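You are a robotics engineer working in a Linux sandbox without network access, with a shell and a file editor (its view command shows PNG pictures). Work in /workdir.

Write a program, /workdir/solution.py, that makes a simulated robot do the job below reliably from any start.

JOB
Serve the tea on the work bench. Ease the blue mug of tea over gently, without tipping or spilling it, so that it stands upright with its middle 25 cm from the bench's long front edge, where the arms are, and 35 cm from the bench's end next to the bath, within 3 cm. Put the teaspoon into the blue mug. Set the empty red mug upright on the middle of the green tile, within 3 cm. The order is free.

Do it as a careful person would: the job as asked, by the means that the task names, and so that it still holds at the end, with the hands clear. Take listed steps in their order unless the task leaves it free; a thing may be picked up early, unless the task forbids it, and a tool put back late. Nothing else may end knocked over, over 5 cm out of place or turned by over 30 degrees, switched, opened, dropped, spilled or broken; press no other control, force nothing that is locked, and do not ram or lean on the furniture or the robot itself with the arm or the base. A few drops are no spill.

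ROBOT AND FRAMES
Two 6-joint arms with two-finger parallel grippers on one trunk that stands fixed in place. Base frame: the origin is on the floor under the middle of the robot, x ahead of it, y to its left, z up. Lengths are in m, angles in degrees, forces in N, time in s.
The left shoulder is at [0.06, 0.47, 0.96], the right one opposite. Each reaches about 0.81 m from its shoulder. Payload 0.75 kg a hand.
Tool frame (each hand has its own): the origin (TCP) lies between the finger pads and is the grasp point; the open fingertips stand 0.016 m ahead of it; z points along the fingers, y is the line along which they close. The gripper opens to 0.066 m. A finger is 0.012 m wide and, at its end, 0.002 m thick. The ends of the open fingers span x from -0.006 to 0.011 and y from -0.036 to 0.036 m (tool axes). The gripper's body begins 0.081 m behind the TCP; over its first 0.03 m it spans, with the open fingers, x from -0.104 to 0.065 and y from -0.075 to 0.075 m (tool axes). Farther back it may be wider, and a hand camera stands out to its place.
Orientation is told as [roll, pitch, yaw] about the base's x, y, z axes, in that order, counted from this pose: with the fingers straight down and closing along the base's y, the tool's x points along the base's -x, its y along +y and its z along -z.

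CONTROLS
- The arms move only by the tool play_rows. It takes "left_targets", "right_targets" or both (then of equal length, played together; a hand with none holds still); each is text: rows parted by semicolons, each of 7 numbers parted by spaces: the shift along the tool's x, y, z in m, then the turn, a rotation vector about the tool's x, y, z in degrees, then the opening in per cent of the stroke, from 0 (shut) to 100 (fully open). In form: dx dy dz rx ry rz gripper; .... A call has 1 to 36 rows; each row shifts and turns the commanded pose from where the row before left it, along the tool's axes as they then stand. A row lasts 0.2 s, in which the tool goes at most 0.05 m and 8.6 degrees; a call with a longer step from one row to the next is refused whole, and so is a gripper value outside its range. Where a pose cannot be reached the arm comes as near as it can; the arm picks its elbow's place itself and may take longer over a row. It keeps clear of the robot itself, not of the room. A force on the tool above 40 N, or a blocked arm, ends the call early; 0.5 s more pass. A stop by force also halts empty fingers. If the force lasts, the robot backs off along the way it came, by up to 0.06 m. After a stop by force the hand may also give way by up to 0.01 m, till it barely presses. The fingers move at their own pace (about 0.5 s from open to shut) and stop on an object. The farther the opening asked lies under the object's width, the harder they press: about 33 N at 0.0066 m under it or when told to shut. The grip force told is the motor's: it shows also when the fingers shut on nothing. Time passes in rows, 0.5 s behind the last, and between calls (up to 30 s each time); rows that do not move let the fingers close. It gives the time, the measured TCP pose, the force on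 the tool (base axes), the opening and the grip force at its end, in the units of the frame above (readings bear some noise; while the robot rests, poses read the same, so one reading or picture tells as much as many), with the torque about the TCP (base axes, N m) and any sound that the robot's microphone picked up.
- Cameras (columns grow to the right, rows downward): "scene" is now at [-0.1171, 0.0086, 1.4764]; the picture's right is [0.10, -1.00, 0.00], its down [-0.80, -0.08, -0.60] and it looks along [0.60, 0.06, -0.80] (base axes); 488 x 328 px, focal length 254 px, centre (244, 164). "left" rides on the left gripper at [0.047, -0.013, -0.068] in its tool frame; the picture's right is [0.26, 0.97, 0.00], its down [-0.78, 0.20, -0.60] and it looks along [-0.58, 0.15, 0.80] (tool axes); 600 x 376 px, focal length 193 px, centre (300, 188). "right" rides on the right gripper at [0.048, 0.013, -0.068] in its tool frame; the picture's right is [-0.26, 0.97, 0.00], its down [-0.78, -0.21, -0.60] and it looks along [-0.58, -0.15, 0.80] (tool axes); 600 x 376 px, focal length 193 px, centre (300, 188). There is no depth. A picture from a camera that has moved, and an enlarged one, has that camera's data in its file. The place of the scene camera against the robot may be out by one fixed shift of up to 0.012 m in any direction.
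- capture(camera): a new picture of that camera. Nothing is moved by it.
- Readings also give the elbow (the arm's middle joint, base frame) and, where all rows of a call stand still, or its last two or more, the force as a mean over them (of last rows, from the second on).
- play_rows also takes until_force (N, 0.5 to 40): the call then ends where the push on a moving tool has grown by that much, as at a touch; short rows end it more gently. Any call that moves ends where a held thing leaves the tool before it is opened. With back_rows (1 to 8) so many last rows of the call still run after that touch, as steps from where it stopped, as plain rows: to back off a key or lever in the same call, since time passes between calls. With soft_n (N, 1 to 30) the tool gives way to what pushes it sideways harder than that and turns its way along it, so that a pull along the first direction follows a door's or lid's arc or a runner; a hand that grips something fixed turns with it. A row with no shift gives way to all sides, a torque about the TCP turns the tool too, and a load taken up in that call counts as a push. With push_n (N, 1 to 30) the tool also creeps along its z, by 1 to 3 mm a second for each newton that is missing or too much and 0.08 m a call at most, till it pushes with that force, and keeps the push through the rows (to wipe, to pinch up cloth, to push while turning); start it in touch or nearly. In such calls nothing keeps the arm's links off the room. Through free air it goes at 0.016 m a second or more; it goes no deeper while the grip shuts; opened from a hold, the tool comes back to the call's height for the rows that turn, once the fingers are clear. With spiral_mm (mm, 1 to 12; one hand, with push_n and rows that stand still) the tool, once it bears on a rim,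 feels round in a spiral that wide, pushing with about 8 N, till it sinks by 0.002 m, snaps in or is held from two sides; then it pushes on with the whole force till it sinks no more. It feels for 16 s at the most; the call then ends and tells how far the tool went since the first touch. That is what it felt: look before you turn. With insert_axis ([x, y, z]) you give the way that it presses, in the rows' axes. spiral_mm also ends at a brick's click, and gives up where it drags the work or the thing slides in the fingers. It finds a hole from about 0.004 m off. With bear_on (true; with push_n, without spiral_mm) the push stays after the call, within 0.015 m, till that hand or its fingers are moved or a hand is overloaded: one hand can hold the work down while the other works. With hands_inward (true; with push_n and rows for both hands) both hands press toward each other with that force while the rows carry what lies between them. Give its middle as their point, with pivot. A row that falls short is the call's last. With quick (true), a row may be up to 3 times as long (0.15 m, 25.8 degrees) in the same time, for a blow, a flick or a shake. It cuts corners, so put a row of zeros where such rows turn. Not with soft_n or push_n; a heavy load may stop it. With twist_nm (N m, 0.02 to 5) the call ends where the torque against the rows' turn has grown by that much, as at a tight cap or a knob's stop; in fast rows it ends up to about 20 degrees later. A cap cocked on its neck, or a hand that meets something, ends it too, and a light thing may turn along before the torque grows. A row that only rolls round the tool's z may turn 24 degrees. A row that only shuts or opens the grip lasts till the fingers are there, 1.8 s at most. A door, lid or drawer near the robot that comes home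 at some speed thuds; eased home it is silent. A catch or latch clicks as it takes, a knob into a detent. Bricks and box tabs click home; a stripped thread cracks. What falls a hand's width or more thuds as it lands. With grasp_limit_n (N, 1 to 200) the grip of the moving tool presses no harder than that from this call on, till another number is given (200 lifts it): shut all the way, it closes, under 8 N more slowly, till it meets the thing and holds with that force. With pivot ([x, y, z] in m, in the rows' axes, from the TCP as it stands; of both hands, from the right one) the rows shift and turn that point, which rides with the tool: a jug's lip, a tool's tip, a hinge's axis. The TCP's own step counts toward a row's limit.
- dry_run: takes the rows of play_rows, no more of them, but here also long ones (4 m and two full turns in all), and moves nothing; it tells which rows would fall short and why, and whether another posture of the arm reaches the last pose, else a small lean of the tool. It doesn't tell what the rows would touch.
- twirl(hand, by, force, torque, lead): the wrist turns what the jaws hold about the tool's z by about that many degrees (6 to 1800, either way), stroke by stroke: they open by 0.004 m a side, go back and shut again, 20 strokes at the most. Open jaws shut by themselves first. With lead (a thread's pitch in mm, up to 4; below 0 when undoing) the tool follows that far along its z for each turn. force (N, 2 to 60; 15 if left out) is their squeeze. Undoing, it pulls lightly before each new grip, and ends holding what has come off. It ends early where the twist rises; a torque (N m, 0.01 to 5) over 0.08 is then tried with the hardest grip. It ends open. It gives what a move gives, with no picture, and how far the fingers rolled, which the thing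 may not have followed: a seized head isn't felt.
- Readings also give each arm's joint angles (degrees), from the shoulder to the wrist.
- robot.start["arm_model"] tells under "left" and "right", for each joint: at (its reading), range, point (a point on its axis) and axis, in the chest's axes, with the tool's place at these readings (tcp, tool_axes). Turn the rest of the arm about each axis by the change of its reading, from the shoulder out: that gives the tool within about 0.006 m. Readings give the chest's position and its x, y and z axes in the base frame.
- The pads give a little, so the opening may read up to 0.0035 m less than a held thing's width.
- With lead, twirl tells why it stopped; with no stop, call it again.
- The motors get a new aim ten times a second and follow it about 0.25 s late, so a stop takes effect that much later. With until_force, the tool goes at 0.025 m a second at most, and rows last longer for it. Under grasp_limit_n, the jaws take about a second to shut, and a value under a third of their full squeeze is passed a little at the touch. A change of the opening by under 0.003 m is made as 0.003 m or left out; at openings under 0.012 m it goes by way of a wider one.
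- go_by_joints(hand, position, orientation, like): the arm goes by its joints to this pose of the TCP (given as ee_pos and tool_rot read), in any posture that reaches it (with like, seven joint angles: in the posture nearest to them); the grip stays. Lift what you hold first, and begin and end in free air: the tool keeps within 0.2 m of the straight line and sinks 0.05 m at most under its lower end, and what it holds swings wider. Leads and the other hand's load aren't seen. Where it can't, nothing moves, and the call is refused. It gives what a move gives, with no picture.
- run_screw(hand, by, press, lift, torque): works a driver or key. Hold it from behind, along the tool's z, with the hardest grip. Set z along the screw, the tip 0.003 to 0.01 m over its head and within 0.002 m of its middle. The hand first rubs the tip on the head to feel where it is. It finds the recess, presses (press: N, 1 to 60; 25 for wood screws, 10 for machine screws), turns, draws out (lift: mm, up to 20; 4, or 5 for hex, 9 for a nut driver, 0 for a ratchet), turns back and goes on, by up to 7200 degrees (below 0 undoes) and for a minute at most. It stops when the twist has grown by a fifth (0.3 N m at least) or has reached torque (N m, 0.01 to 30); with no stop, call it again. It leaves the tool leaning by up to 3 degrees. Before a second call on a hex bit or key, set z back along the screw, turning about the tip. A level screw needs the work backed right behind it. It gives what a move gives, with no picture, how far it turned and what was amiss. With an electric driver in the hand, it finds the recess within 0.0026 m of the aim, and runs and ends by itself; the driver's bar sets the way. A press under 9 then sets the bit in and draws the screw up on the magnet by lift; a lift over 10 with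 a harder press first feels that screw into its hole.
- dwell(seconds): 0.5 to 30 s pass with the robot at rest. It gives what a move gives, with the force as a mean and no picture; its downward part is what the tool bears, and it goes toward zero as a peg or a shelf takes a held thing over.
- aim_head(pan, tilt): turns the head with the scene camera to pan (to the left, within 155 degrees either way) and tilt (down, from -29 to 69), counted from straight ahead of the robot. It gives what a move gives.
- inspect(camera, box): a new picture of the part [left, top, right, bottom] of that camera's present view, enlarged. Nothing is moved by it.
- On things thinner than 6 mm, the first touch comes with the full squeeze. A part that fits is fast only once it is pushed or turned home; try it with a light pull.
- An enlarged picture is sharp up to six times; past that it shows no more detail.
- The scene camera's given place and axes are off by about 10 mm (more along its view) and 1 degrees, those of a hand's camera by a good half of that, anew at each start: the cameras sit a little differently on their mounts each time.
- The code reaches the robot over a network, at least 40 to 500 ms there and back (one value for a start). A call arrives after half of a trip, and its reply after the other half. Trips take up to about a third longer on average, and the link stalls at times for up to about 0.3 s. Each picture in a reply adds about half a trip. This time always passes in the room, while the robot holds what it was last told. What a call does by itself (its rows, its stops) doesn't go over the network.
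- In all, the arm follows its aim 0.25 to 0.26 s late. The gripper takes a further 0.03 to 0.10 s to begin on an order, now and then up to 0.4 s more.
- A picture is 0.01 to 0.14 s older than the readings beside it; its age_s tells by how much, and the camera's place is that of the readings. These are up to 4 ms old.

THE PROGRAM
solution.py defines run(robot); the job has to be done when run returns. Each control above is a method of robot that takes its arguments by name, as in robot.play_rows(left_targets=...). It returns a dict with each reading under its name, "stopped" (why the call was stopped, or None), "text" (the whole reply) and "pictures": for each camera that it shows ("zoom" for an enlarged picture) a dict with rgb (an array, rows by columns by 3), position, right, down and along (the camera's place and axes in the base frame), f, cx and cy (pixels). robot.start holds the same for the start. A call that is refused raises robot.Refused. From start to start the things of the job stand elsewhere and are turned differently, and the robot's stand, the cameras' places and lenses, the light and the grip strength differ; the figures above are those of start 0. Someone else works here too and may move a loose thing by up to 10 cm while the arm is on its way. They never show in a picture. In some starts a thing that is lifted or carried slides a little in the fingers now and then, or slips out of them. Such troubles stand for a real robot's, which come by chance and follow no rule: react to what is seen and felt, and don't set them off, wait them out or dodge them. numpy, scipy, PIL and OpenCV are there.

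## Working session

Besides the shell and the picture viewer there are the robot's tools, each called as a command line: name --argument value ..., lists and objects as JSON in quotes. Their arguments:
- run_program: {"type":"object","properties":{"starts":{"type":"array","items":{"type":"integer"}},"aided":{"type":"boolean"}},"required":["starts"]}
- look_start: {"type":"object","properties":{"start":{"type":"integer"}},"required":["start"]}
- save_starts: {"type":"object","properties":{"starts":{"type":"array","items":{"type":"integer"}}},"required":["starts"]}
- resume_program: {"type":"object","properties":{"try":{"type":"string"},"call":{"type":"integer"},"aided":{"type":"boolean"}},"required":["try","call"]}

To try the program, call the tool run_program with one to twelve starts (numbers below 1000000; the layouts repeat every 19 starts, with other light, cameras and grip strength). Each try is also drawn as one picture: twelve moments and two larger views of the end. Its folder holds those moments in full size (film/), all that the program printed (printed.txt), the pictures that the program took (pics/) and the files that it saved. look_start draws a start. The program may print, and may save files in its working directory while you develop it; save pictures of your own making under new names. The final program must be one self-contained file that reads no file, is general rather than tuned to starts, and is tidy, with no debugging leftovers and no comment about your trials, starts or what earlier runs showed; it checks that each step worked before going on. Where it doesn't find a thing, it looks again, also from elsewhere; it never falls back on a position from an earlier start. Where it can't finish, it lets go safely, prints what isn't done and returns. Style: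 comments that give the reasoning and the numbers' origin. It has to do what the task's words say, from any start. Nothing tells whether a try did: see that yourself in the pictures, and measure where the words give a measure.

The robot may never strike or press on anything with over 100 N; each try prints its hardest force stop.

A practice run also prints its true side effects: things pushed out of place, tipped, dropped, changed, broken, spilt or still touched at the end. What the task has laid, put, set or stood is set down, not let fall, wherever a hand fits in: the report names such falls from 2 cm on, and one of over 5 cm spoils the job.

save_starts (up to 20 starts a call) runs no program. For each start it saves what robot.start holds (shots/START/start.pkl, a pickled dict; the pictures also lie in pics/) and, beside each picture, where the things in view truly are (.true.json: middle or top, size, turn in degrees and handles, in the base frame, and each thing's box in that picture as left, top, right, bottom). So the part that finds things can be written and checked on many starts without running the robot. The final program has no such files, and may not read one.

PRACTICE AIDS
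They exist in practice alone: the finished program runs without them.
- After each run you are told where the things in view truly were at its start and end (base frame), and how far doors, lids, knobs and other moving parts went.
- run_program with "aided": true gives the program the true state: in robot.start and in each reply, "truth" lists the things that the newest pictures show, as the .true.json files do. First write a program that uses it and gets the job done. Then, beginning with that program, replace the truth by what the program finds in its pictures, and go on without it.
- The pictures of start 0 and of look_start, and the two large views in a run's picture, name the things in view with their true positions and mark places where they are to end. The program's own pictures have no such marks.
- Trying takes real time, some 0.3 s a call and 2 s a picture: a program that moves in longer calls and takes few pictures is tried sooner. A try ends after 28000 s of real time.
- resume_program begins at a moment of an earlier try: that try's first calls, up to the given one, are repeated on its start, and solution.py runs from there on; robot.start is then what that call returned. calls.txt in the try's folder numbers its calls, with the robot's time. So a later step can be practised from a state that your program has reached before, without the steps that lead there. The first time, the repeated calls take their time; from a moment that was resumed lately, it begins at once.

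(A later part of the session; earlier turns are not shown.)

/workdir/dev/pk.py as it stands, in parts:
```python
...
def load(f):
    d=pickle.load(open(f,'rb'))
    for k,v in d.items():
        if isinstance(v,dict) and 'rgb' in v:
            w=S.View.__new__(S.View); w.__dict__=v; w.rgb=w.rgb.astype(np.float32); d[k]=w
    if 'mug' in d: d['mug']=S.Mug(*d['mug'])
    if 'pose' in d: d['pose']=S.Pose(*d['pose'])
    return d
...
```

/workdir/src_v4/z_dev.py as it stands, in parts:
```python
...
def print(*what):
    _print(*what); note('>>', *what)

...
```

run_program --starts '[209,210,211,212,213,214,215,216,217,218]'

```text
start 209: the program ran to its end; ended at 180 s after 132 calls; force stops 0; side effects: none; picture: runs/026_start209/film.png
truly, at the start (base frame, m): mug middle [0.42, 0.102, 0.907], turned 180.0 degrees; work bench top [0.59, 0.42, 0.86], turned -180.0 degrees; teaspoon middle [0.258, -0.154, 0.867], turned 45.0 degrees; mug middle [0.351, 0.42, 0.907], turned 180.0 degrees; wall tile middle [0.52, 0.25, 0.863], turned -180.0 degrees; roller wheel middle [0.485, -0.28, 0.881], turned to 0.0 degrees (shut 0.0, open 360.0); thread tape middle [0.64, 0.18, 0.868], turned -180.0 degrees
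truly, at the end (base frame, m): mug middle [0.432, -0.075, 0.907], turned 146.0 degrees; work bench top [0.59, 0.42, 0.86], turned -180.0 degrees; teaspoon middle [0.453, -0.063, 0.931], turned -98.0 degrees; mug middle [0.518, 0.256, 0.914], turned 159.0 degrees; wall tile middle [0.52, 0.25, 0.863], turned -180.0 degrees; levelling wedge middle [0.56, 0.545, 0.868], turned -180.0 degrees; roller wheel middle [0.485, -0.28, 0.881], turned to 0.0 degrees (shut 0.0, open 360.0); carpenter's pencil middle [0.58, 0.59, 0.863], turned -180.0 degrees; stud finder middle [0.55, 0.69, 0.874], turned -90.0 degrees
truly, parts that move: roller wheel turns from 0 (shut) to 360 (open) degrees: 0 at the start, 0 to 0 on the way, 0 at the end; stud finder button slides from 0 (shut) to 3 (open) mm: -0 at the start, -0 to -0 on the way, -0 at the end; damp meter button slides from 0 (shut) to 3 (open) mm: -0 at the start, -0 to -0 on the way, -0 at the end; sealant gun trigger turns from 0 (shut) to 19 (open) degrees: -0 at the start, -0 to -0 on the way, -0 at the end; board screw 2 slides from 0 (shut) to 20 (open) mm: 0 at the start, 0 to 0 on the way, 0 at the end; board screw 3 slides from 0 (shut) to 20 (open) mm: 0 at the start, 0 to 0 on the way, 0 at the end; board screw 4 slides from 0 (shut) to 20 (open) mm: 0 at the start, 0 to 0 on the way, 0 at the end; sprayer pump slides from 0 (shut) to 55 (open) mm: -0 at the start, -0 to -0 on the way, -0 at the end
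The tea is served.

start 210: the program ran to its end; ended at 194 s after 148 calls; force stops 0; side effects: none; picture: runs/026_start210/film.png
truly, at the start (base frame, m): mug middle [0.467, -0.034, 0.907], turned 180.0 degrees; work bench top [0.64, 0.37, 0.86], turned 180.0 degrees; teaspoon middle [0.343, -0.249, 0.867], turned -177.0 degrees; mug middle [0.413, 0.313, 0.907], turned 180.0 degrees; wall tile middle [0.523, 0.157, 0.863], turned -1.0 degrees; roller wheel middle [0.535, -0.33, 0.881], turned to 0.0 degrees (shut 0.0, open 360.0)
truly, at the end (base frame, m): mug middle [0.492, -0.129, 0.907], turned -172.0 degrees; work bench top [0.64, 0.37, 0.86], turned 180.0 degrees; teaspoon middle [0.518, -0.106, 0.931], turned -108.0 degrees; mug middle [0.521, 0.154, 0.914], turned 172.0 degrees; wall tile middle [0.523, 0.157, 0.863], turned -1.0 degrees; roller wheel middle [0.535, -0.33, 0.881], turned to 0.0 degrees (shut 0.0, open 360.0); levelling wedge middle [0.61, 0.495, 0.868], turned 180.0 degrees
truly, parts that move: roller wheel turns from 0 (shut) to 360 (open) degrees: 0 at the start, 0 to 0 on the way, 0 at the end; stud finder button slides from 0 (shut) to 3 (open) mm: -0 at the start, -0 to -0 on the way, -0 at the end; damp meter button slides from 0 (shut) to 3 (open) mm: -0 at the start, -0 to -0 on the way, -0 at the end; sealant gun trigger turns from 0 (shut) to 19 (open) degrees: -0 at the start, -0 to -0 on the way, -0 at the end; board screw 3 slides from 0 (shut) to 20 (open) mm: 0 at the start, 0 to 0 on the way, 0 at the end; board screw 4 slides from 0 (shut) to 20 (open) mm: 0 at the start, 0 to 0 on the way, 0 at the end; sprayer pump slides from 0 (shut) to 55 (open) mm: -0 at the start, -0 to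 -0 on the way, -0 at the end; heat gun switch turns from 0 (shut) to 50 (open) degrees: -0 at the start, -0 to -0 on the way, -0 at the end
Setback: the right hand was stopped in row 5 (right hand): the held thing left the tool; the commanded pose is now the measured one
The tea is served.

start 211: the program ran to its end; ended at 184 s after 131 calls; force stops 0; side effects: none; picture: runs/026_start211/film.png
truly, at the start (base frame, m): mug middle [0.359, 0.182, 0.907], turned 180.0 degrees; work bench top [0.59, 0.42, 0.86], turned -180.0 degrees; teaspoon middle [0.26, -0.085, 0.867], turned -62.0 degrees; mug middle [0.331, 0.418, 0.907], turned 180.0 degrees; wall tile middle [0.52, 0.25, 0.863], turned -180.0 degrees; roller wheel middle [0.485, -0.28, 0.881], turned to 0.0 degrees (shut 0.0, open 360.0)
truly, at the end (base frame, m): mug middle [0.442, -0.081, 0.907], turned 162.0 degrees; work bench top [0.59, 0.42, 0.86], turned -180.0 degrees; teaspoon middle [0.472, -0.067, 0.931], turned -104.0 degrees; mug middle [0.515, 0.252, 0.914], turned 165.0 degrees; wall tile middle [0.52, 0.25, 0.863], turned -180.0 degrees; levelling wedge middle [0.56, 0.545, 0.868], turned -180.0 degrees; roller wheel middle [0.485, -0.28, 0.881], turned to 0.0 degrees (shut 0.0, open 360.0); carpenter's pencil middle [0.58, 0.59, 0.863], turned -180.0 degrees; stud finder middle [0.55, 0.69, 0.874], turned -90.0 degrees
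truly, parts that move: roller wheel turns from 0 (shut) to 360 (open) degrees: 0 at the start, 0 to 0 on the way, 0 at the end; stud finder button slides from 0 (shut) to 3 (open) mm: -0 at the start, -0 to -0 on the way, -0 at the end; damp meter button slides from 0 (shut) to 3 (open) mm: -0 at the start, -0 to -0 on the way, -0 at the end; sealant gun trigger turns from 0 (shut) to 19 (open) degrees: -0 at the start, -0 to -0 on the way, -0 at the end; board screw 3 slides from 0 (shut) to 20 (open) mm: 0 at the start, 0 to 0 on the way, 0 at the end; board screw 2 slides from 0 (shut) to 20 (open) mm: 0 at the start, 0 to 0 on the way, 0 at the end; board screw 4 slides from 0 (shut) to 20 (open) mm: 0 at the start, 0 to 0 on the way, 0 at the end; sprayer pump slides from 0 (shut) to 55 (open) mm: -0 at the start, -0 to -0 on the way, -0 at the end
The tea is served.

start 212: the program ran to its end; ended at 176 s after 137 calls; force stops 0; side effects: none; picture: runs/026_start212/film.png
truly, at the start (base frame, m): mug middle [0.416, 0.029, 0.907], turned 180.0 degrees; work bench top [0.64, 0.37, 0.86], turned 180.0 degrees; teaspoon middle [0.434, -0.295, 0.867], turned -112.0 degrees; mug middle [0.383, 0.194, 0.907], turned 180.0 degrees; wall tile middle [0.53, 0.198, 0.863], turned 179.0 degrees; roller wheel middle [0.535, -0.33, 0.881], turned to 0.0 degrees (shut 0.0, open 360.0)
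truly, at the end (base frame, m): mug middle [0.493, -0.125, 0.907], turned -177.0 degrees; work bench top [0.64, 0.37, 0.86], turned 180.0 degrees; mug middle [0.525, 0.196, 0.914], turned -169.0 degrees; wall tile middle [0.53, 0.198, 0.863], turned 179.0 degrees; roller wheel middle [0.535, -0.33, 0.881], turned to 0.0 degrees (shut 0.0, open 360.0); levelling wedge middle [0.61, 0.495, 0.868], turned 180.0 degrees
truly, parts that move: roller wheel turns from 0 (shut) to 360 (open) degrees: 0 at the start, 0 to 0 on the way, 0 at the end; stud finder button slides from 0 (shut) to 3 (open) mm: -0 at the start, -0 to -0 on the way, -0 at the end; board screw 4 slides from 0 (shut) to 20 (open) mm: 0 at the start, 0 to 0 on the way, 0 at the end; sealant gun trigger turns from 0 (shut) to 19 (open) degrees: -0 at the start, -0 to -0 on the way, -0 at the end; board screw 3 slides from 0 (shut) to 20 (open) mm: 0 at the start, 0 to 0 on the way, 0 at the end; heat gun switch turns from 0 (shut) to 50 (open) degrees: -0 at the start, -0 to -0 on the way, -0 at the end; sprayer pump slides from 0 (shut) to 55 (open) mm: -0 at the start, -0 to -0 on the way, -0 at the end
Setback: the teaspoon is not where it was
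The tea is served.

start 213: the program ran to its end; ended at 185 s after 125 calls; force stops 0; side effects: none; picture: runs/026_start213/film.png
truly, at the start (base frame, m): mug middle [0.35, 0.137, 0.907], turned 180.0 degrees; work bench top [0.59, 0.37, 0.86], turned -180.0 degrees; teaspoon middle [0.286, -0.15, 0.867], turned -111.0 degrees; mug middle [0.278, 0.361, 0.907], turned 180.0 degrees; wall tile middle [0.481, 0.307, 0.863], turned -96.0 degrees; roller wheel middle [0.485, -0.33, 0.881], turned to 0.0 degrees (shut 0.0, open 360.0); levelling wedge middle [0.56, 0.495, 0.868], turned -180.0 degrees; seam roller middle [0.571, -0.342, 0.875], turned 180.0 degrees
truly, at the end (base frame, m): mug middle [0.446, -0.127, 0.907], turned 129.0 degrees; mug middle [0.478, 0.305, 0.914], turned -175.0 degrees; wall tile middle [0.481, 0.307, 0.863], turned -96.0 degrees; roller wheel middle [0.485, -0.33, 0.881], turned to 0.0 degrees (shut 0.0, open 360.0); levelling wedge middle [0.56, 0.495, 0.868], turned -180.0 degrees; stud finder middle [0.55, 0.64, 0.874], turned -90.0 degrees; carpenter's pencil middle [0.58, 0.54, 0.863], turned -180.0 degrees
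truly, parts that move: roller wheel turns from 0 (shut) to 360 (open) degrees: 0 at the start, 0 to 0 on the way, 0 at the end; stud finder button slides from 0 (shut) to 3 (open) mm: -0 at the start, -0 to -0 on the way, -0 at the end; damp meter button slides from 0 (shut) to 3 (open) mm: -0 at the start, -0 to -0 on the way, -0 at the end; sealant gun trigger turns from 0 (shut) to 19 (open) degrees: -0 at the start, -0 to -0 on the way, -0 at the end; board screw 1 slides from 0 (shut) to 20 (open) mm: 0 at the start, 0 to 0 on the way, 0 at the end; sprayer pump slides from 0 (shut) to 55 (open) mm: -0 at the start, -0 to -0 on the way, -0 at the end; heat gun switch turns from 0 (shut) to 50 (open) degrees: -0 at the start, -0 to -0 on the way, -0 at the end
The tea is served.

start 214: the program ran to its end; ended at 162 s after 123 calls; force stops 0; side effects: none; picture: runs/026_start214/film.png
truly, at the start (base frame, m): mug middle [0.451, 0.101, 0.907], turned 180.0 degrees; work bench top [0.59, 0.42, 0.86], turned 180.0 degrees; teaspoon middle [0.456, -0.175, 0.867], turned 10.0 degrees; mug middle [0.356, 0.202, 0.907], turned 180.0 degrees; wall tile middle [0.52, 0.25, 0.863], turned 180.0 degrees; roller wheel middle [0.485, -0.28, 0.881], turned to 0.0 degrees (shut 0.0, open 360.0)
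truly, at the end (base frame, m): mug middle [0.44, -0.079, 0.907], turned 164.0 degrees; work bench top [0.59, 0.42, 0.86], turned 180.0 degrees; teaspoon middle [0.468, -0.063, 0.932], turned -114.0 degrees; mug middle [0.519, 0.242, 0.914], turned -159.0 degrees; wall tile middle [0.52, 0.25, 0.863], turned 180.0 degrees; levelling wedge middle [0.56, 0.545, 0.868], turned 180.0 degrees; roller wheel middle [0.485, -0.28, 0.881], turned to 0.0 degrees (shut 0.0, open 360.0); carpenter's pencil middle [0.58, 0.59, 0.863], turned 180.0 degrees; stud finder middle [0.55, 0.69, 0.874], turned -90.0 degrees
truly, parts that move: roller wheel turns from 0 (shut) to 360 (open) degrees: 0 at the start, 0 to 0 on the way, 0 at the end; stud finder button slides from 0 (shut) to 3 (open) mm: -0 at the start, -0 to -0 on the way, -0 at the end; sealant gun trigger turns from 0 (shut) to 19 (open) degrees: -0 at the start, -0 to -0 on the way, -0 at the end; board screw 4 slides from 0 (shut) to 20 (open) mm: 0 at the start, 0 to 0 on the way, 0 at the end; board screw 3 slides from 0 (shut) to 20 (open) mm: 0 at the start, 0 to 0 on the way, 0 at the end; heat gun switch turns from 0 (shut) to 50 (open) degrees: -0 at the start, -0 to -0 on the way, -0 at the end; sprayer pump slides from 0 (shut) to 55 (open) mm: -0 at the start, -0 to -0 on the way, -0 at the end
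The tea is served.

start 215: the program ran to its end; ended at 178 s after 146 calls; force stops 0; side effects: none; picture: runs/026_start215/film.png
truly, at the start (base frame, m): mug middle [0.444, 0.018, 0.907], turned 180.0 degrees; work bench top [0.64, 0.37, 0.86], turned -180.0 degrees; teaspoon middle [0.417, -0.319, 0.867], turned 99.0 degrees; mug middle [0.424, 0.24, 0.907], turned 180.0 degrees; wall tile middle [0.57, 0.2, 0.863], turned -180.0 degrees; roller wheel middle [0.535, -0.33, 0.881], turned to 0.0 degrees (shut 0.0, open 360.0)
truly, at the end (base frame, m): mug middle [0.494, -0.13, 0.907], turned 170.0 degrees; work bench top [0.64, 0.37, 0.86], turned -180.0 degrees; teaspoon middle [0.528, -0.119, 0.93], turned -118.0 degrees; mug middle [0.554, 0.193, 0.914], turned 176.0 degrees; wall tile middle [0.57, 0.2, 0.863], turned 180.0 degrees; roller wheel middle [0.535, -0.33, 0.881], turned to 0.0 degrees (shut 0.0, open 360.0); levelling wedge middle [0.61, 0.495, 0.868], turned -180.0 degrees
truly, parts that move: roller wheel turns from 0 (shut) to 360 (open) degrees: 0 at the start, 0 to 0 on the way, 0 at the end; stud finder button slides from 0 (shut) to 3 (open) mm: -0 at the start, -0 to -0 on the way, -0 at the end; board screw 4 slides from 0 (shut) to 20 (open) mm: 0 at the start, 0 to 0 on the way, 0 at the end; sealant gun trigger turns from 0 (shut) to 19 (open) degrees: -0 at the start, -0 to -0 on the way, -0 at the end; sprayer pump slides from 0 (shut) to 55 (open) mm: -0 at the start, -0 to -0 on the way, -0 at the end; heat gun switch turns from 0 (shut) to 50 (open) degrees: -0 at the start, -0 to -0 on the way, -0 at the end
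Setback: the red mug has slipped in the fingers
Setback: the red mug has slipped in the fingers
The tea is served.

start 216: the program ran to its end; ended at 165 s after 119 calls; force stops 0; side effects: none; picture: runs/026_start216/film.png
truly, at the start (base frame, m): mug middle [0.424, -0.124, 0.907], turned 180.0 degrees; work bench top [0.64, 0.32, 0.86], turned -180.0 degrees; teaspoon middle [0.362, -0.393, 0.867], turned -86.0 degrees; mug middle [0.399, 0.147, 0.907], turned 180.0 degrees; wall tile middle [0.57, 0.15, 0.863], turned -180.0 degrees; stud finder button middle [0.592, 0.59, 0.891], slid to -0.0 (shut 0.0, open 0.003); levelling wedge middle [0.61, 0.445, 0.868], turned -180.0 degrees; stud finder middle [0.6, 0.59, 0.874], turned -90.0 degrees; carpenter's pencil middle [0.63, 0.49, 0.863], turned -180.0 degrees; damp meter middle [0.596, 0.69, 0.874], turned -90.0 degrees; roller wheel middle [0.535, -0.38, 0.881], turned to 0.0 degrees (shut 0.0, open 360.0)
truly, at the end (base frame, m): mug middle [0.49, -0.183, 0.907], turned -174.0 degrees; work bench top [0.64, 0.32, 0.86], turned -180.0 degrees; mug middle [0.566, 0.146, 0.914], turned -169.0 degrees; wall tile middle [0.57, 0.15, 0.863], turned -180.0 degrees; roller wheel middle [0.535, -0.38, 0.881], turned to 0.0 degrees (shut 0.0, open 360.0); levelling wedge middle [0.61, 0.445, 0.868], turned -180.0 degrees; stud finder middle [0.6, 0.59, 0.874], turned -90.0 degrees
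truly, parts that move: stud finder button slides from 0 (shut) to 3 (open) mm: -0 at the start, -0 to -0 on the way, -0 at the end; roller wheel turns from 0 (shut) to 360 (open) degrees: 0 at the start, 0 to 0 on the way, 0 at the end; damp meter button slides from 0 (shut) to 3 (open) mm: -0 at the start, -0 to -0 on the way, -0 at the end; board screw 4 slides from 0 (shut) to 20 (open) mm: 0 at the start, 0 to 0 on the way, 0 at the end; sealant gun trigger turns from 0 (shut) to 19 (open) degrees: -0 at the start, -0 to -0 on the way, -0 at the end; sprayer pump slides from 0 (shut) to 55 (open) mm: -0 at the start, -0 to -0 on the way, -0 at the end; heat gun switch turns from 0 (shut) to 50 (open) degrees: -0 at the start, -0 to -0 on the way, -0 at the end
The tea is served.

start 217: the program ran to its end; ended at 184 s after 122 calls; force stops 0; side effects: none; picture: runs/026_start217/film.png
truly, at the start (base frame, m): mug middle [0.404, 0.0, 0.907], turned 180.0 degrees; work bench top [0.59, 0.32, 0.86], turned 180.0 degrees; teaspoon middle [0.288, -0.203, 0.867], turned 132.0 degrees; mug middle [0.348, 0.33, 0.907], turned 180.0 degrees; wall tile middle [0.426, 0.166, 0.863], turned 109.0 degrees; roller wheel middle [0.485, -0.38, 0.881], turned to 0.0 degrees (shut 0.0, open 360.0)
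truly, at the end (base frame, m): mug middle [0.44, -0.179, 0.907], turned -178.0 degrees; work bench top [0.59, 0.32, 0.86], turned 180.0 degrees; teaspoon middle [0.462, -0.157, 0.931], turned -92.0 degrees; mug middle [0.42, 0.166, 0.914], turned 165.0 degrees; wall tile middle [0.426, 0.166, 0.863], turned 109.0 degrees; roller wheel middle [0.485, -0.38, 0.881], turned to 0.0 degrees (shut 0.0, open 360.0); levelling wedge middle [0.56, 0.445, 0.868], turned 180.0 degrees; stud finder middle [0.55, 0.59, 0.874], turned -90.0 degrees; carpenter's pencil middle [0.58, 0.49, 0.863], turned 180.0 degrees; damp meter middle [0.546, 0.69, 0.874], turned -90.0 degrees; seam roller middle [0.571, -0.392, 0.875], turned 180.0 degrees
truly, parts that move: roller wheel turns from 0 (shut) to 360 (open) degrees: 0 at the start, 0 to 0 on the way, 0 at the end; stud finder button slides from 0 (shut) to 3 (open) mm: -0 at the start, -0 to -0 on the way, -0 at the end; damp meter button slides from 0 (shut) to 3 (open) mm: -0 at the start, -0 to -0 on the way, -0 at the end; sealant gun trigger turns from 0 (shut) to 19 (open) degrees: -0 at the start, -0 to -0 on the way, -0 at the end; board screw 2 slides from 0 (shut) to 20 (open) mm: 0 at the start, 0 to 0 on the way, 0 at the end; board screw 3 slides from 0 (shut) to 20 (open) mm: 0 at the start, 0 to 0 on the way, 0 at the end; board screw 4 slides from 0 (shut) to 20 (open) mm: 0 at the start, 0 to 0 on the way, 0 at the end; sprayer pump slides from 0 (shut) to 55 (open) mm: -0 at the start, -0 to -0 on the way, -0 at the end
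The tea is served.

start 218: the program ran to its end; ended at 177 s after 142 calls; force stops 0; side effects: none; picture: runs/026_start218/film.png
truly, at the start (base frame, m): mug middle [0.466, 0.08, 0.907], turned 180.0 degrees; work bench top [0.64, 0.42, 0.86], turned -180.0 degrees; teaspoon middle [0.462, -0.283, 0.867], turned 113.0 degrees; mug middle [0.412, 0.413, 0.907], turned 180.0 degrees; wall tile middle [0.497, 0.251, 0.863], turned -53.0 degrees; roller wheel middle [0.535, -0.28, 0.881], turned to 0.0 degrees (shut 0.0, open 360.0)
truly, at the end (base frame, m): mug middle [0.493, -0.074, 0.907], turned 147.0 degrees; work bench top [0.64, 0.42, 0.86], turned -180.0 degrees; teaspoon middle [0.515, -0.063, 0.931], turned -104.0 degrees; mug middle [0.492, 0.249, 0.914], turned 177.0 degrees; wall tile middle [0.497, 0.251, 0.863], turned -53.0 degrees; roller wheel middle [0.535, -0.28, 0.881], turned to 0.0 degrees (shut 0.0, open 360.0); levelling wedge middle [0.61, 0.545, 0.868], turned -180.0 degrees
truly, parts that move: roller wheel turns from 0 (shut) to 360 (open) degrees: 0 at the start, 0 to 0 on the way, 0 at the end; stud finder button slides from 0 (shut) to 3 (open) mm: -0 at the start, -0 to -0 on the way, -0 at the end; damp meter button slides from 0 (shut) to 3 (open) mm: -0 at the start, -0 to -0 on the way, -0 at the end; sealant gun trigger turns from 0 (shut) to 19 (open) degrees: -0 at the start, -0 to -0 on the way, -0 at the end; board screw 3 slides from 0 (shut) to 20 (open) mm: 0 at the start, 0 to 0 on the way, 0 at the end; board screw 4 slides from 0 (shut) to 20 (open) mm: 0 at the start, 0 to 0 on the way, 0 at the end; sprayer pump slides from 0 (shut) to 55 (open) mm: -0 at the start, -0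 to -0 on the way, -0 at the end
Setback: the red mug is not where it was
The tea is served.
```

View /workdir/runs/026_start212/film.png

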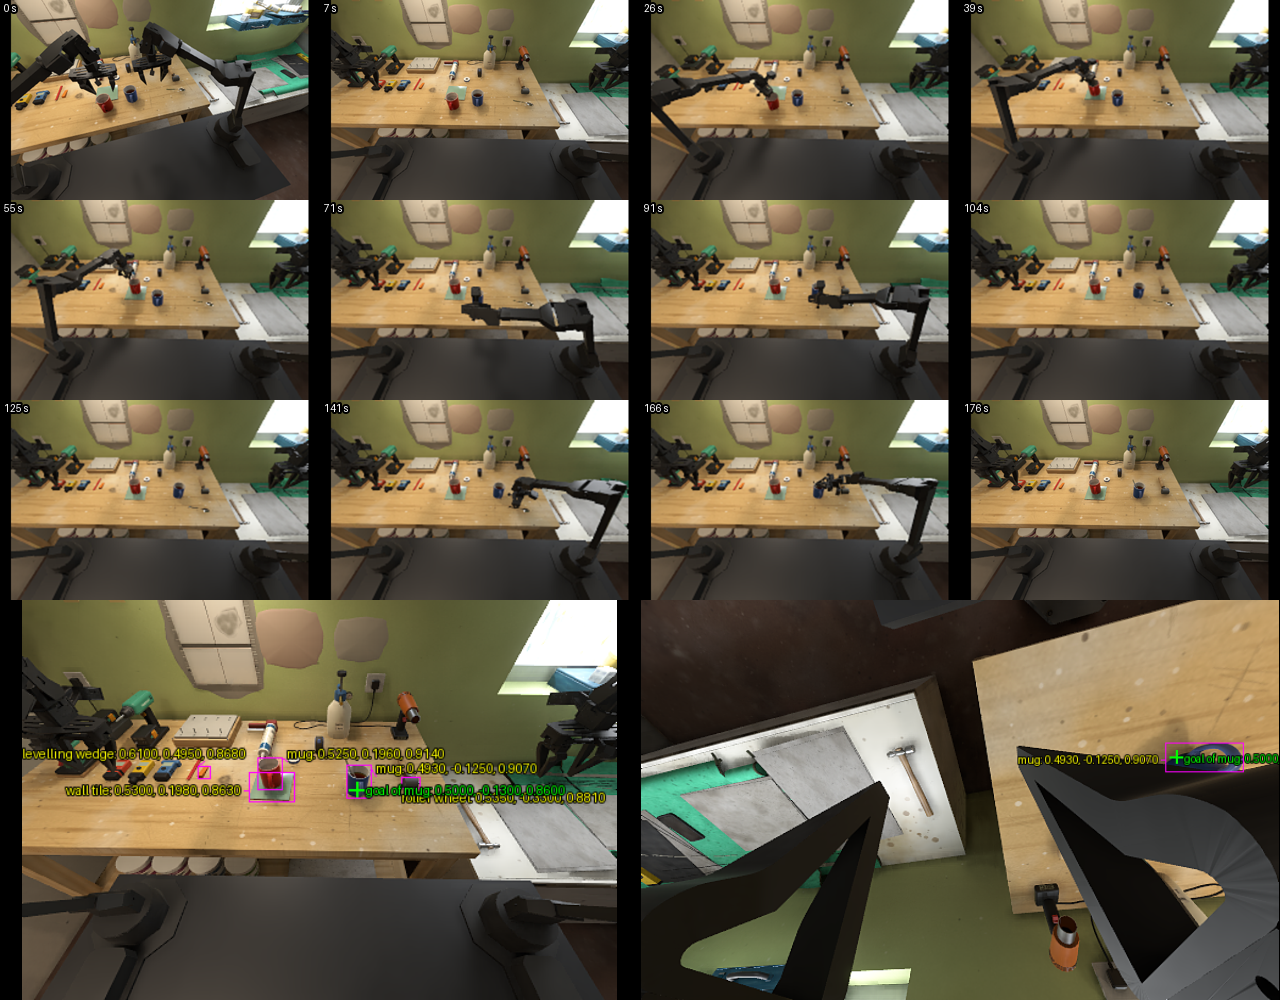

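View /workdir/runs/026_start216/film.png

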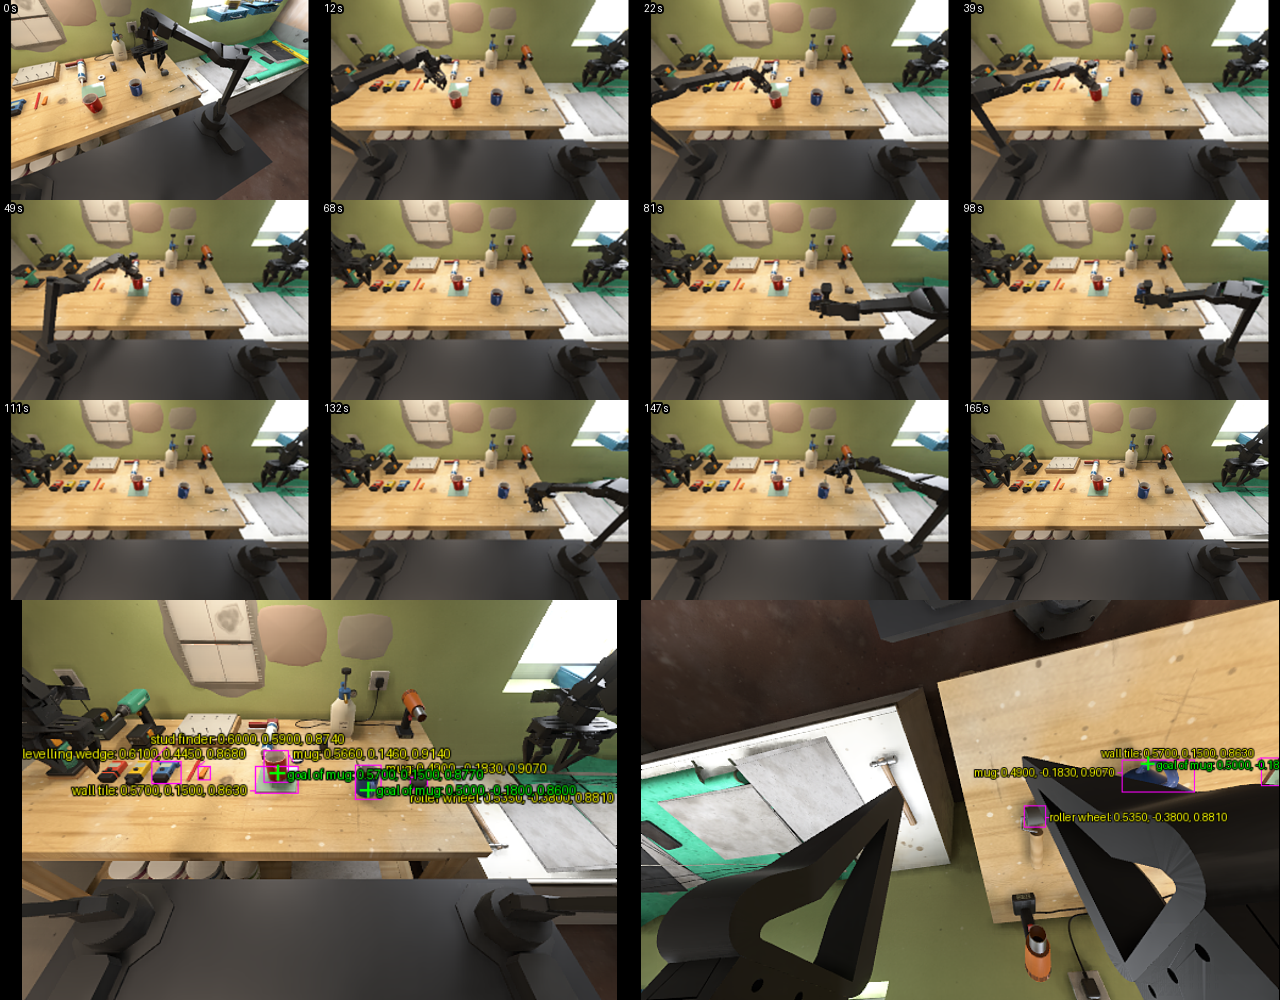

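```bash
cd /workdir; ls runs/026_start210 runs/026_start210/film; cut -c1-170 runs/026_start210/calls.txt | sed -n 60,150p
```

```text
runs/026_start210:
calls.txt
film
film.png
pics
printed.txt
solution.py

runs/026_start210/film:
00_0s.png
01_7s.png
02_25s.png
03_37s.png
04_56s.png
05_70s.png
06_91s.png
07_105s.png
08_127s.png
09_146s.png
10_176s.png
11_194s.png
60 64.0 s play_rows
61 64.1 s capture
62 67.4 s play_rows
63 67.5 s capture
64 70.1 s play_rows
65 70.2 s capture
66 71.9 s play_rows
67 72.0 s capture
68 74.4 s play_rows
69 74.5 s capture
70 77.3 s play_rows
71 80.2 s play_rows
72 81.2 s play_rows
73 83.2 s play_rows
74 85.2 s play_rows
75 86.8 s play_rows
76 86.9 s capture
77 91.2 s play_rows
78 92.2 s play_rows
79 94.0 s play_rows
80 95.4 s play_rows
81 98.2 s play_rows
82 98.2 s inspect
83 98.4 s inspect
84 98.5 s inspect
85 98.6 s inspect
86 98.7 s inspect
87 98.8 s inspect
88 105.0 s play_rows
89 105.0 s capture
90 108.0 s play_rows
91 108.0 s capture
92 110.0 s play_rows
93 110.1 s capture
94 112.2 s play_rows
95 112.3 s capture
96 113.7 s play_rows
97 114.7 s play_rows
98 115.9 s play_rows
99 119.2 s play_rows
100 120.6 s play_rows
101 121.6 s play_rows
102 123.4 s play_rows
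103 125.5 s play_rows
104 127.3 s play_rows
105 128.2 s play_rows
106 130.0 s play_rows
107 130.8 s play_rows
108 136.2 s play_rows
109 136.3 s inspect
110 136.4 s inspect
111 136.6 s inspect
112 136.7 s inspect
113 136.8 s inspect
114 136.9 s inspect
115 143.1 s play_rows
116 143.1 s capture
117 146.1 s play_rows
118 146.2 s capture
119 148.2 s play_rows
120 148.3 s capture
121 150.4 s play_rows
122 150.5 s capture
123 152.1 s play_rows
124 152.9 s play_rows
125 154.1 s play_rows
126 158.0 s play_rows
127 159.2 s play_rows
128 160.2 s play_rows
129 162.0 s play_rows
130 164.2 s play_rows
131 172.1 s play_rows
132 175.9 s play_rows
133 176.0 s capture
134 176.8 s inspect
135 178.2 s play_rows
136 180.4 s play_rows
137 183.5 s play_rows
138 185.1 s play_rows
139 186.1 s play_rows
140 187.9 s play_rows
141 188.9 s play_rows
142 193.5 s play_rows
143 193.6 s inspect
144 193.7 s inspect
145 193.8 s inspect
146 193.9 s inspect
147 194.1 s inspect
148 194.2 s inspect
```

```bash
cd /workdir; ls runs/026_start212/pics | tail -14; cat > dev/ends.py <<'E'
# montage of the blue mug in the last enlarged pictures of each run: args out.png run:x,y ...
import sys,glob,json,numpy as np
from PIL import Image,ImageDraw
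tiles=[]
for a in sys.argv[2:]:
    r,xy=a.split(':'); p=np.array([*map(float,xy.split(',')),0.935])
    best=None
    for f in sorted(glob.glob(f'runs/{r}/pics/*zoom*.png')+glob.glob(f'runs/{r}/pics/*zoom*.jpg'))[-6:]:
        c=json.load(open(f.rsplit('.',1)[0]+'.json')); im=Image.open(f)
        d=p-np.array(c['position']); z=d@np.array(c['along'])
        u=c['cx']+c['f']*(d@np.array(c['right']))/z; v=c['cy']+c['f']*(d@np.array(c['down']))/z
        m=min(u,v,im.width-u,im.height-v)
        if best is None or m>best[0]: best=(m,im,u,v,c['f']/z)
    m,im,u,v,s=best; h=0.11*s
    t=im.crop((int(u-h),int(v-h),int(u+h),int(v+h))).resize((256,256),Image.LANCZOS).convert('RGB'); ImageDraw.Draw(t).text((4,4),r,fill=(255,255,0)); tiles.append(t)
W=5; M=Image.new('RGB',(256*W,256*((len(tiles)+W-1)//W)))
for i,t in enumerate(tiles): M.paste(t,(256*(i%W),256*(i//W)))
M.save(sys.argv[1])
E
cat runs/026_start212/pics/$(ls runs/026_start212/pics | grep json | tail -1)
```

```text
144_zoom.json
144_zoom.png
156_zoom.json
156_zoom.png
157_zoom.json
157_zoom.png
158_zoom.json
158_zoom.png
160_zoom.json
160_zoom.png
161_zoom.json
161_zoom.png
162_zoom.json
162_zoom.png
{"position": [-0.1101, 0.0, 1.4846], "right": [0.0006, -1.0, 0.0], "down": [-0.7436, -0.0005, -0.6686], "along": [0.6686, 0.0004, -0.7436], "f": 760.1, "cx": -238.0, "cy": 4.7, "age_s": 0.036}
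```

```bash
cd /workdir; python3 dev/ends.py dev/ends026.png 026_start209:.445,-.08 026_start210:.51,-.129 026_start211:.46,-.081 026_start212:.51,-.125 026_start213:.455,-.135 026_start214:.455,-.08 026_start215:.51,-.13 026_start216:.51,-.18 026_start217:.455,-.18 026_start218:.51,-.08
python3 - <<'E'
import numpy as np
R=[(209,(.59,.42),(.432,-.075,146),(.518,.256,159),(.52,.25)),(210,(.64,.37),(.492,-.129,-172),(.521,.154,172),(.523,.157)),(211,(.59,.42),(.442,-.081,162),(.515,.252,165),(.52,.25)),(212,(.64,.37),(.493,-.125,-177),(.525,.196,-169),(.53,.198)),(213,(.59,.37),(.446,-.127,129),(.478,.305,-175),(.481,.307)),(214,(.59,.42),(.44,-.079,164),(.519,.242,-159),(.52,.25)),(215,(.64,.37),(.494,-.13,170),(.554,.193,176),(.57,.2)),(216,(.64,.32),(.49,-.183,-174),(.566,.146,-169),(.57,.15)),(217,(.59,.32),(.44,-.179,-178),(.42,.166,165),(.426,.166)),(218,(.64,.42),(.493,-.074,147),(.492,.249,177),(.497,.251))]
def e(m,t):
    p=np.array(m[:2]); a=p-0.019*np.array([np.cos(np.radians(m[2])),np.sin(np.radians(m[2]))]); return '%2.0f/%2.0f'%(1000*np.linalg.norm(p-t),1000*np.linalg.norm(a-t))
for s,top,b,r,t in R: print(s,'blue outline/axis',e(b,np.array(top)-[.14,.5]),'red',e(r,np.array(t)))
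E
```

```text
209 blue outline/axis 19/ 6 red  6/16
210 blue outline/axis  8/11 red  4/18
211 blue outline/axis  8/12 red  5/14
212 blue outline/axis  9/13 red  5/14
213 blue outline/axis  5/14 red  4/16
214 blue outline/axis 10/ 9 red  8/17
215 blue outline/axis  6/13 red 17/ 9
216 blue outline/axis 10/ 9 red  6/15
217 blue outline/axis 10/ 9 red  6/13
218 blue outline/axis  9/10 red  5/14
```

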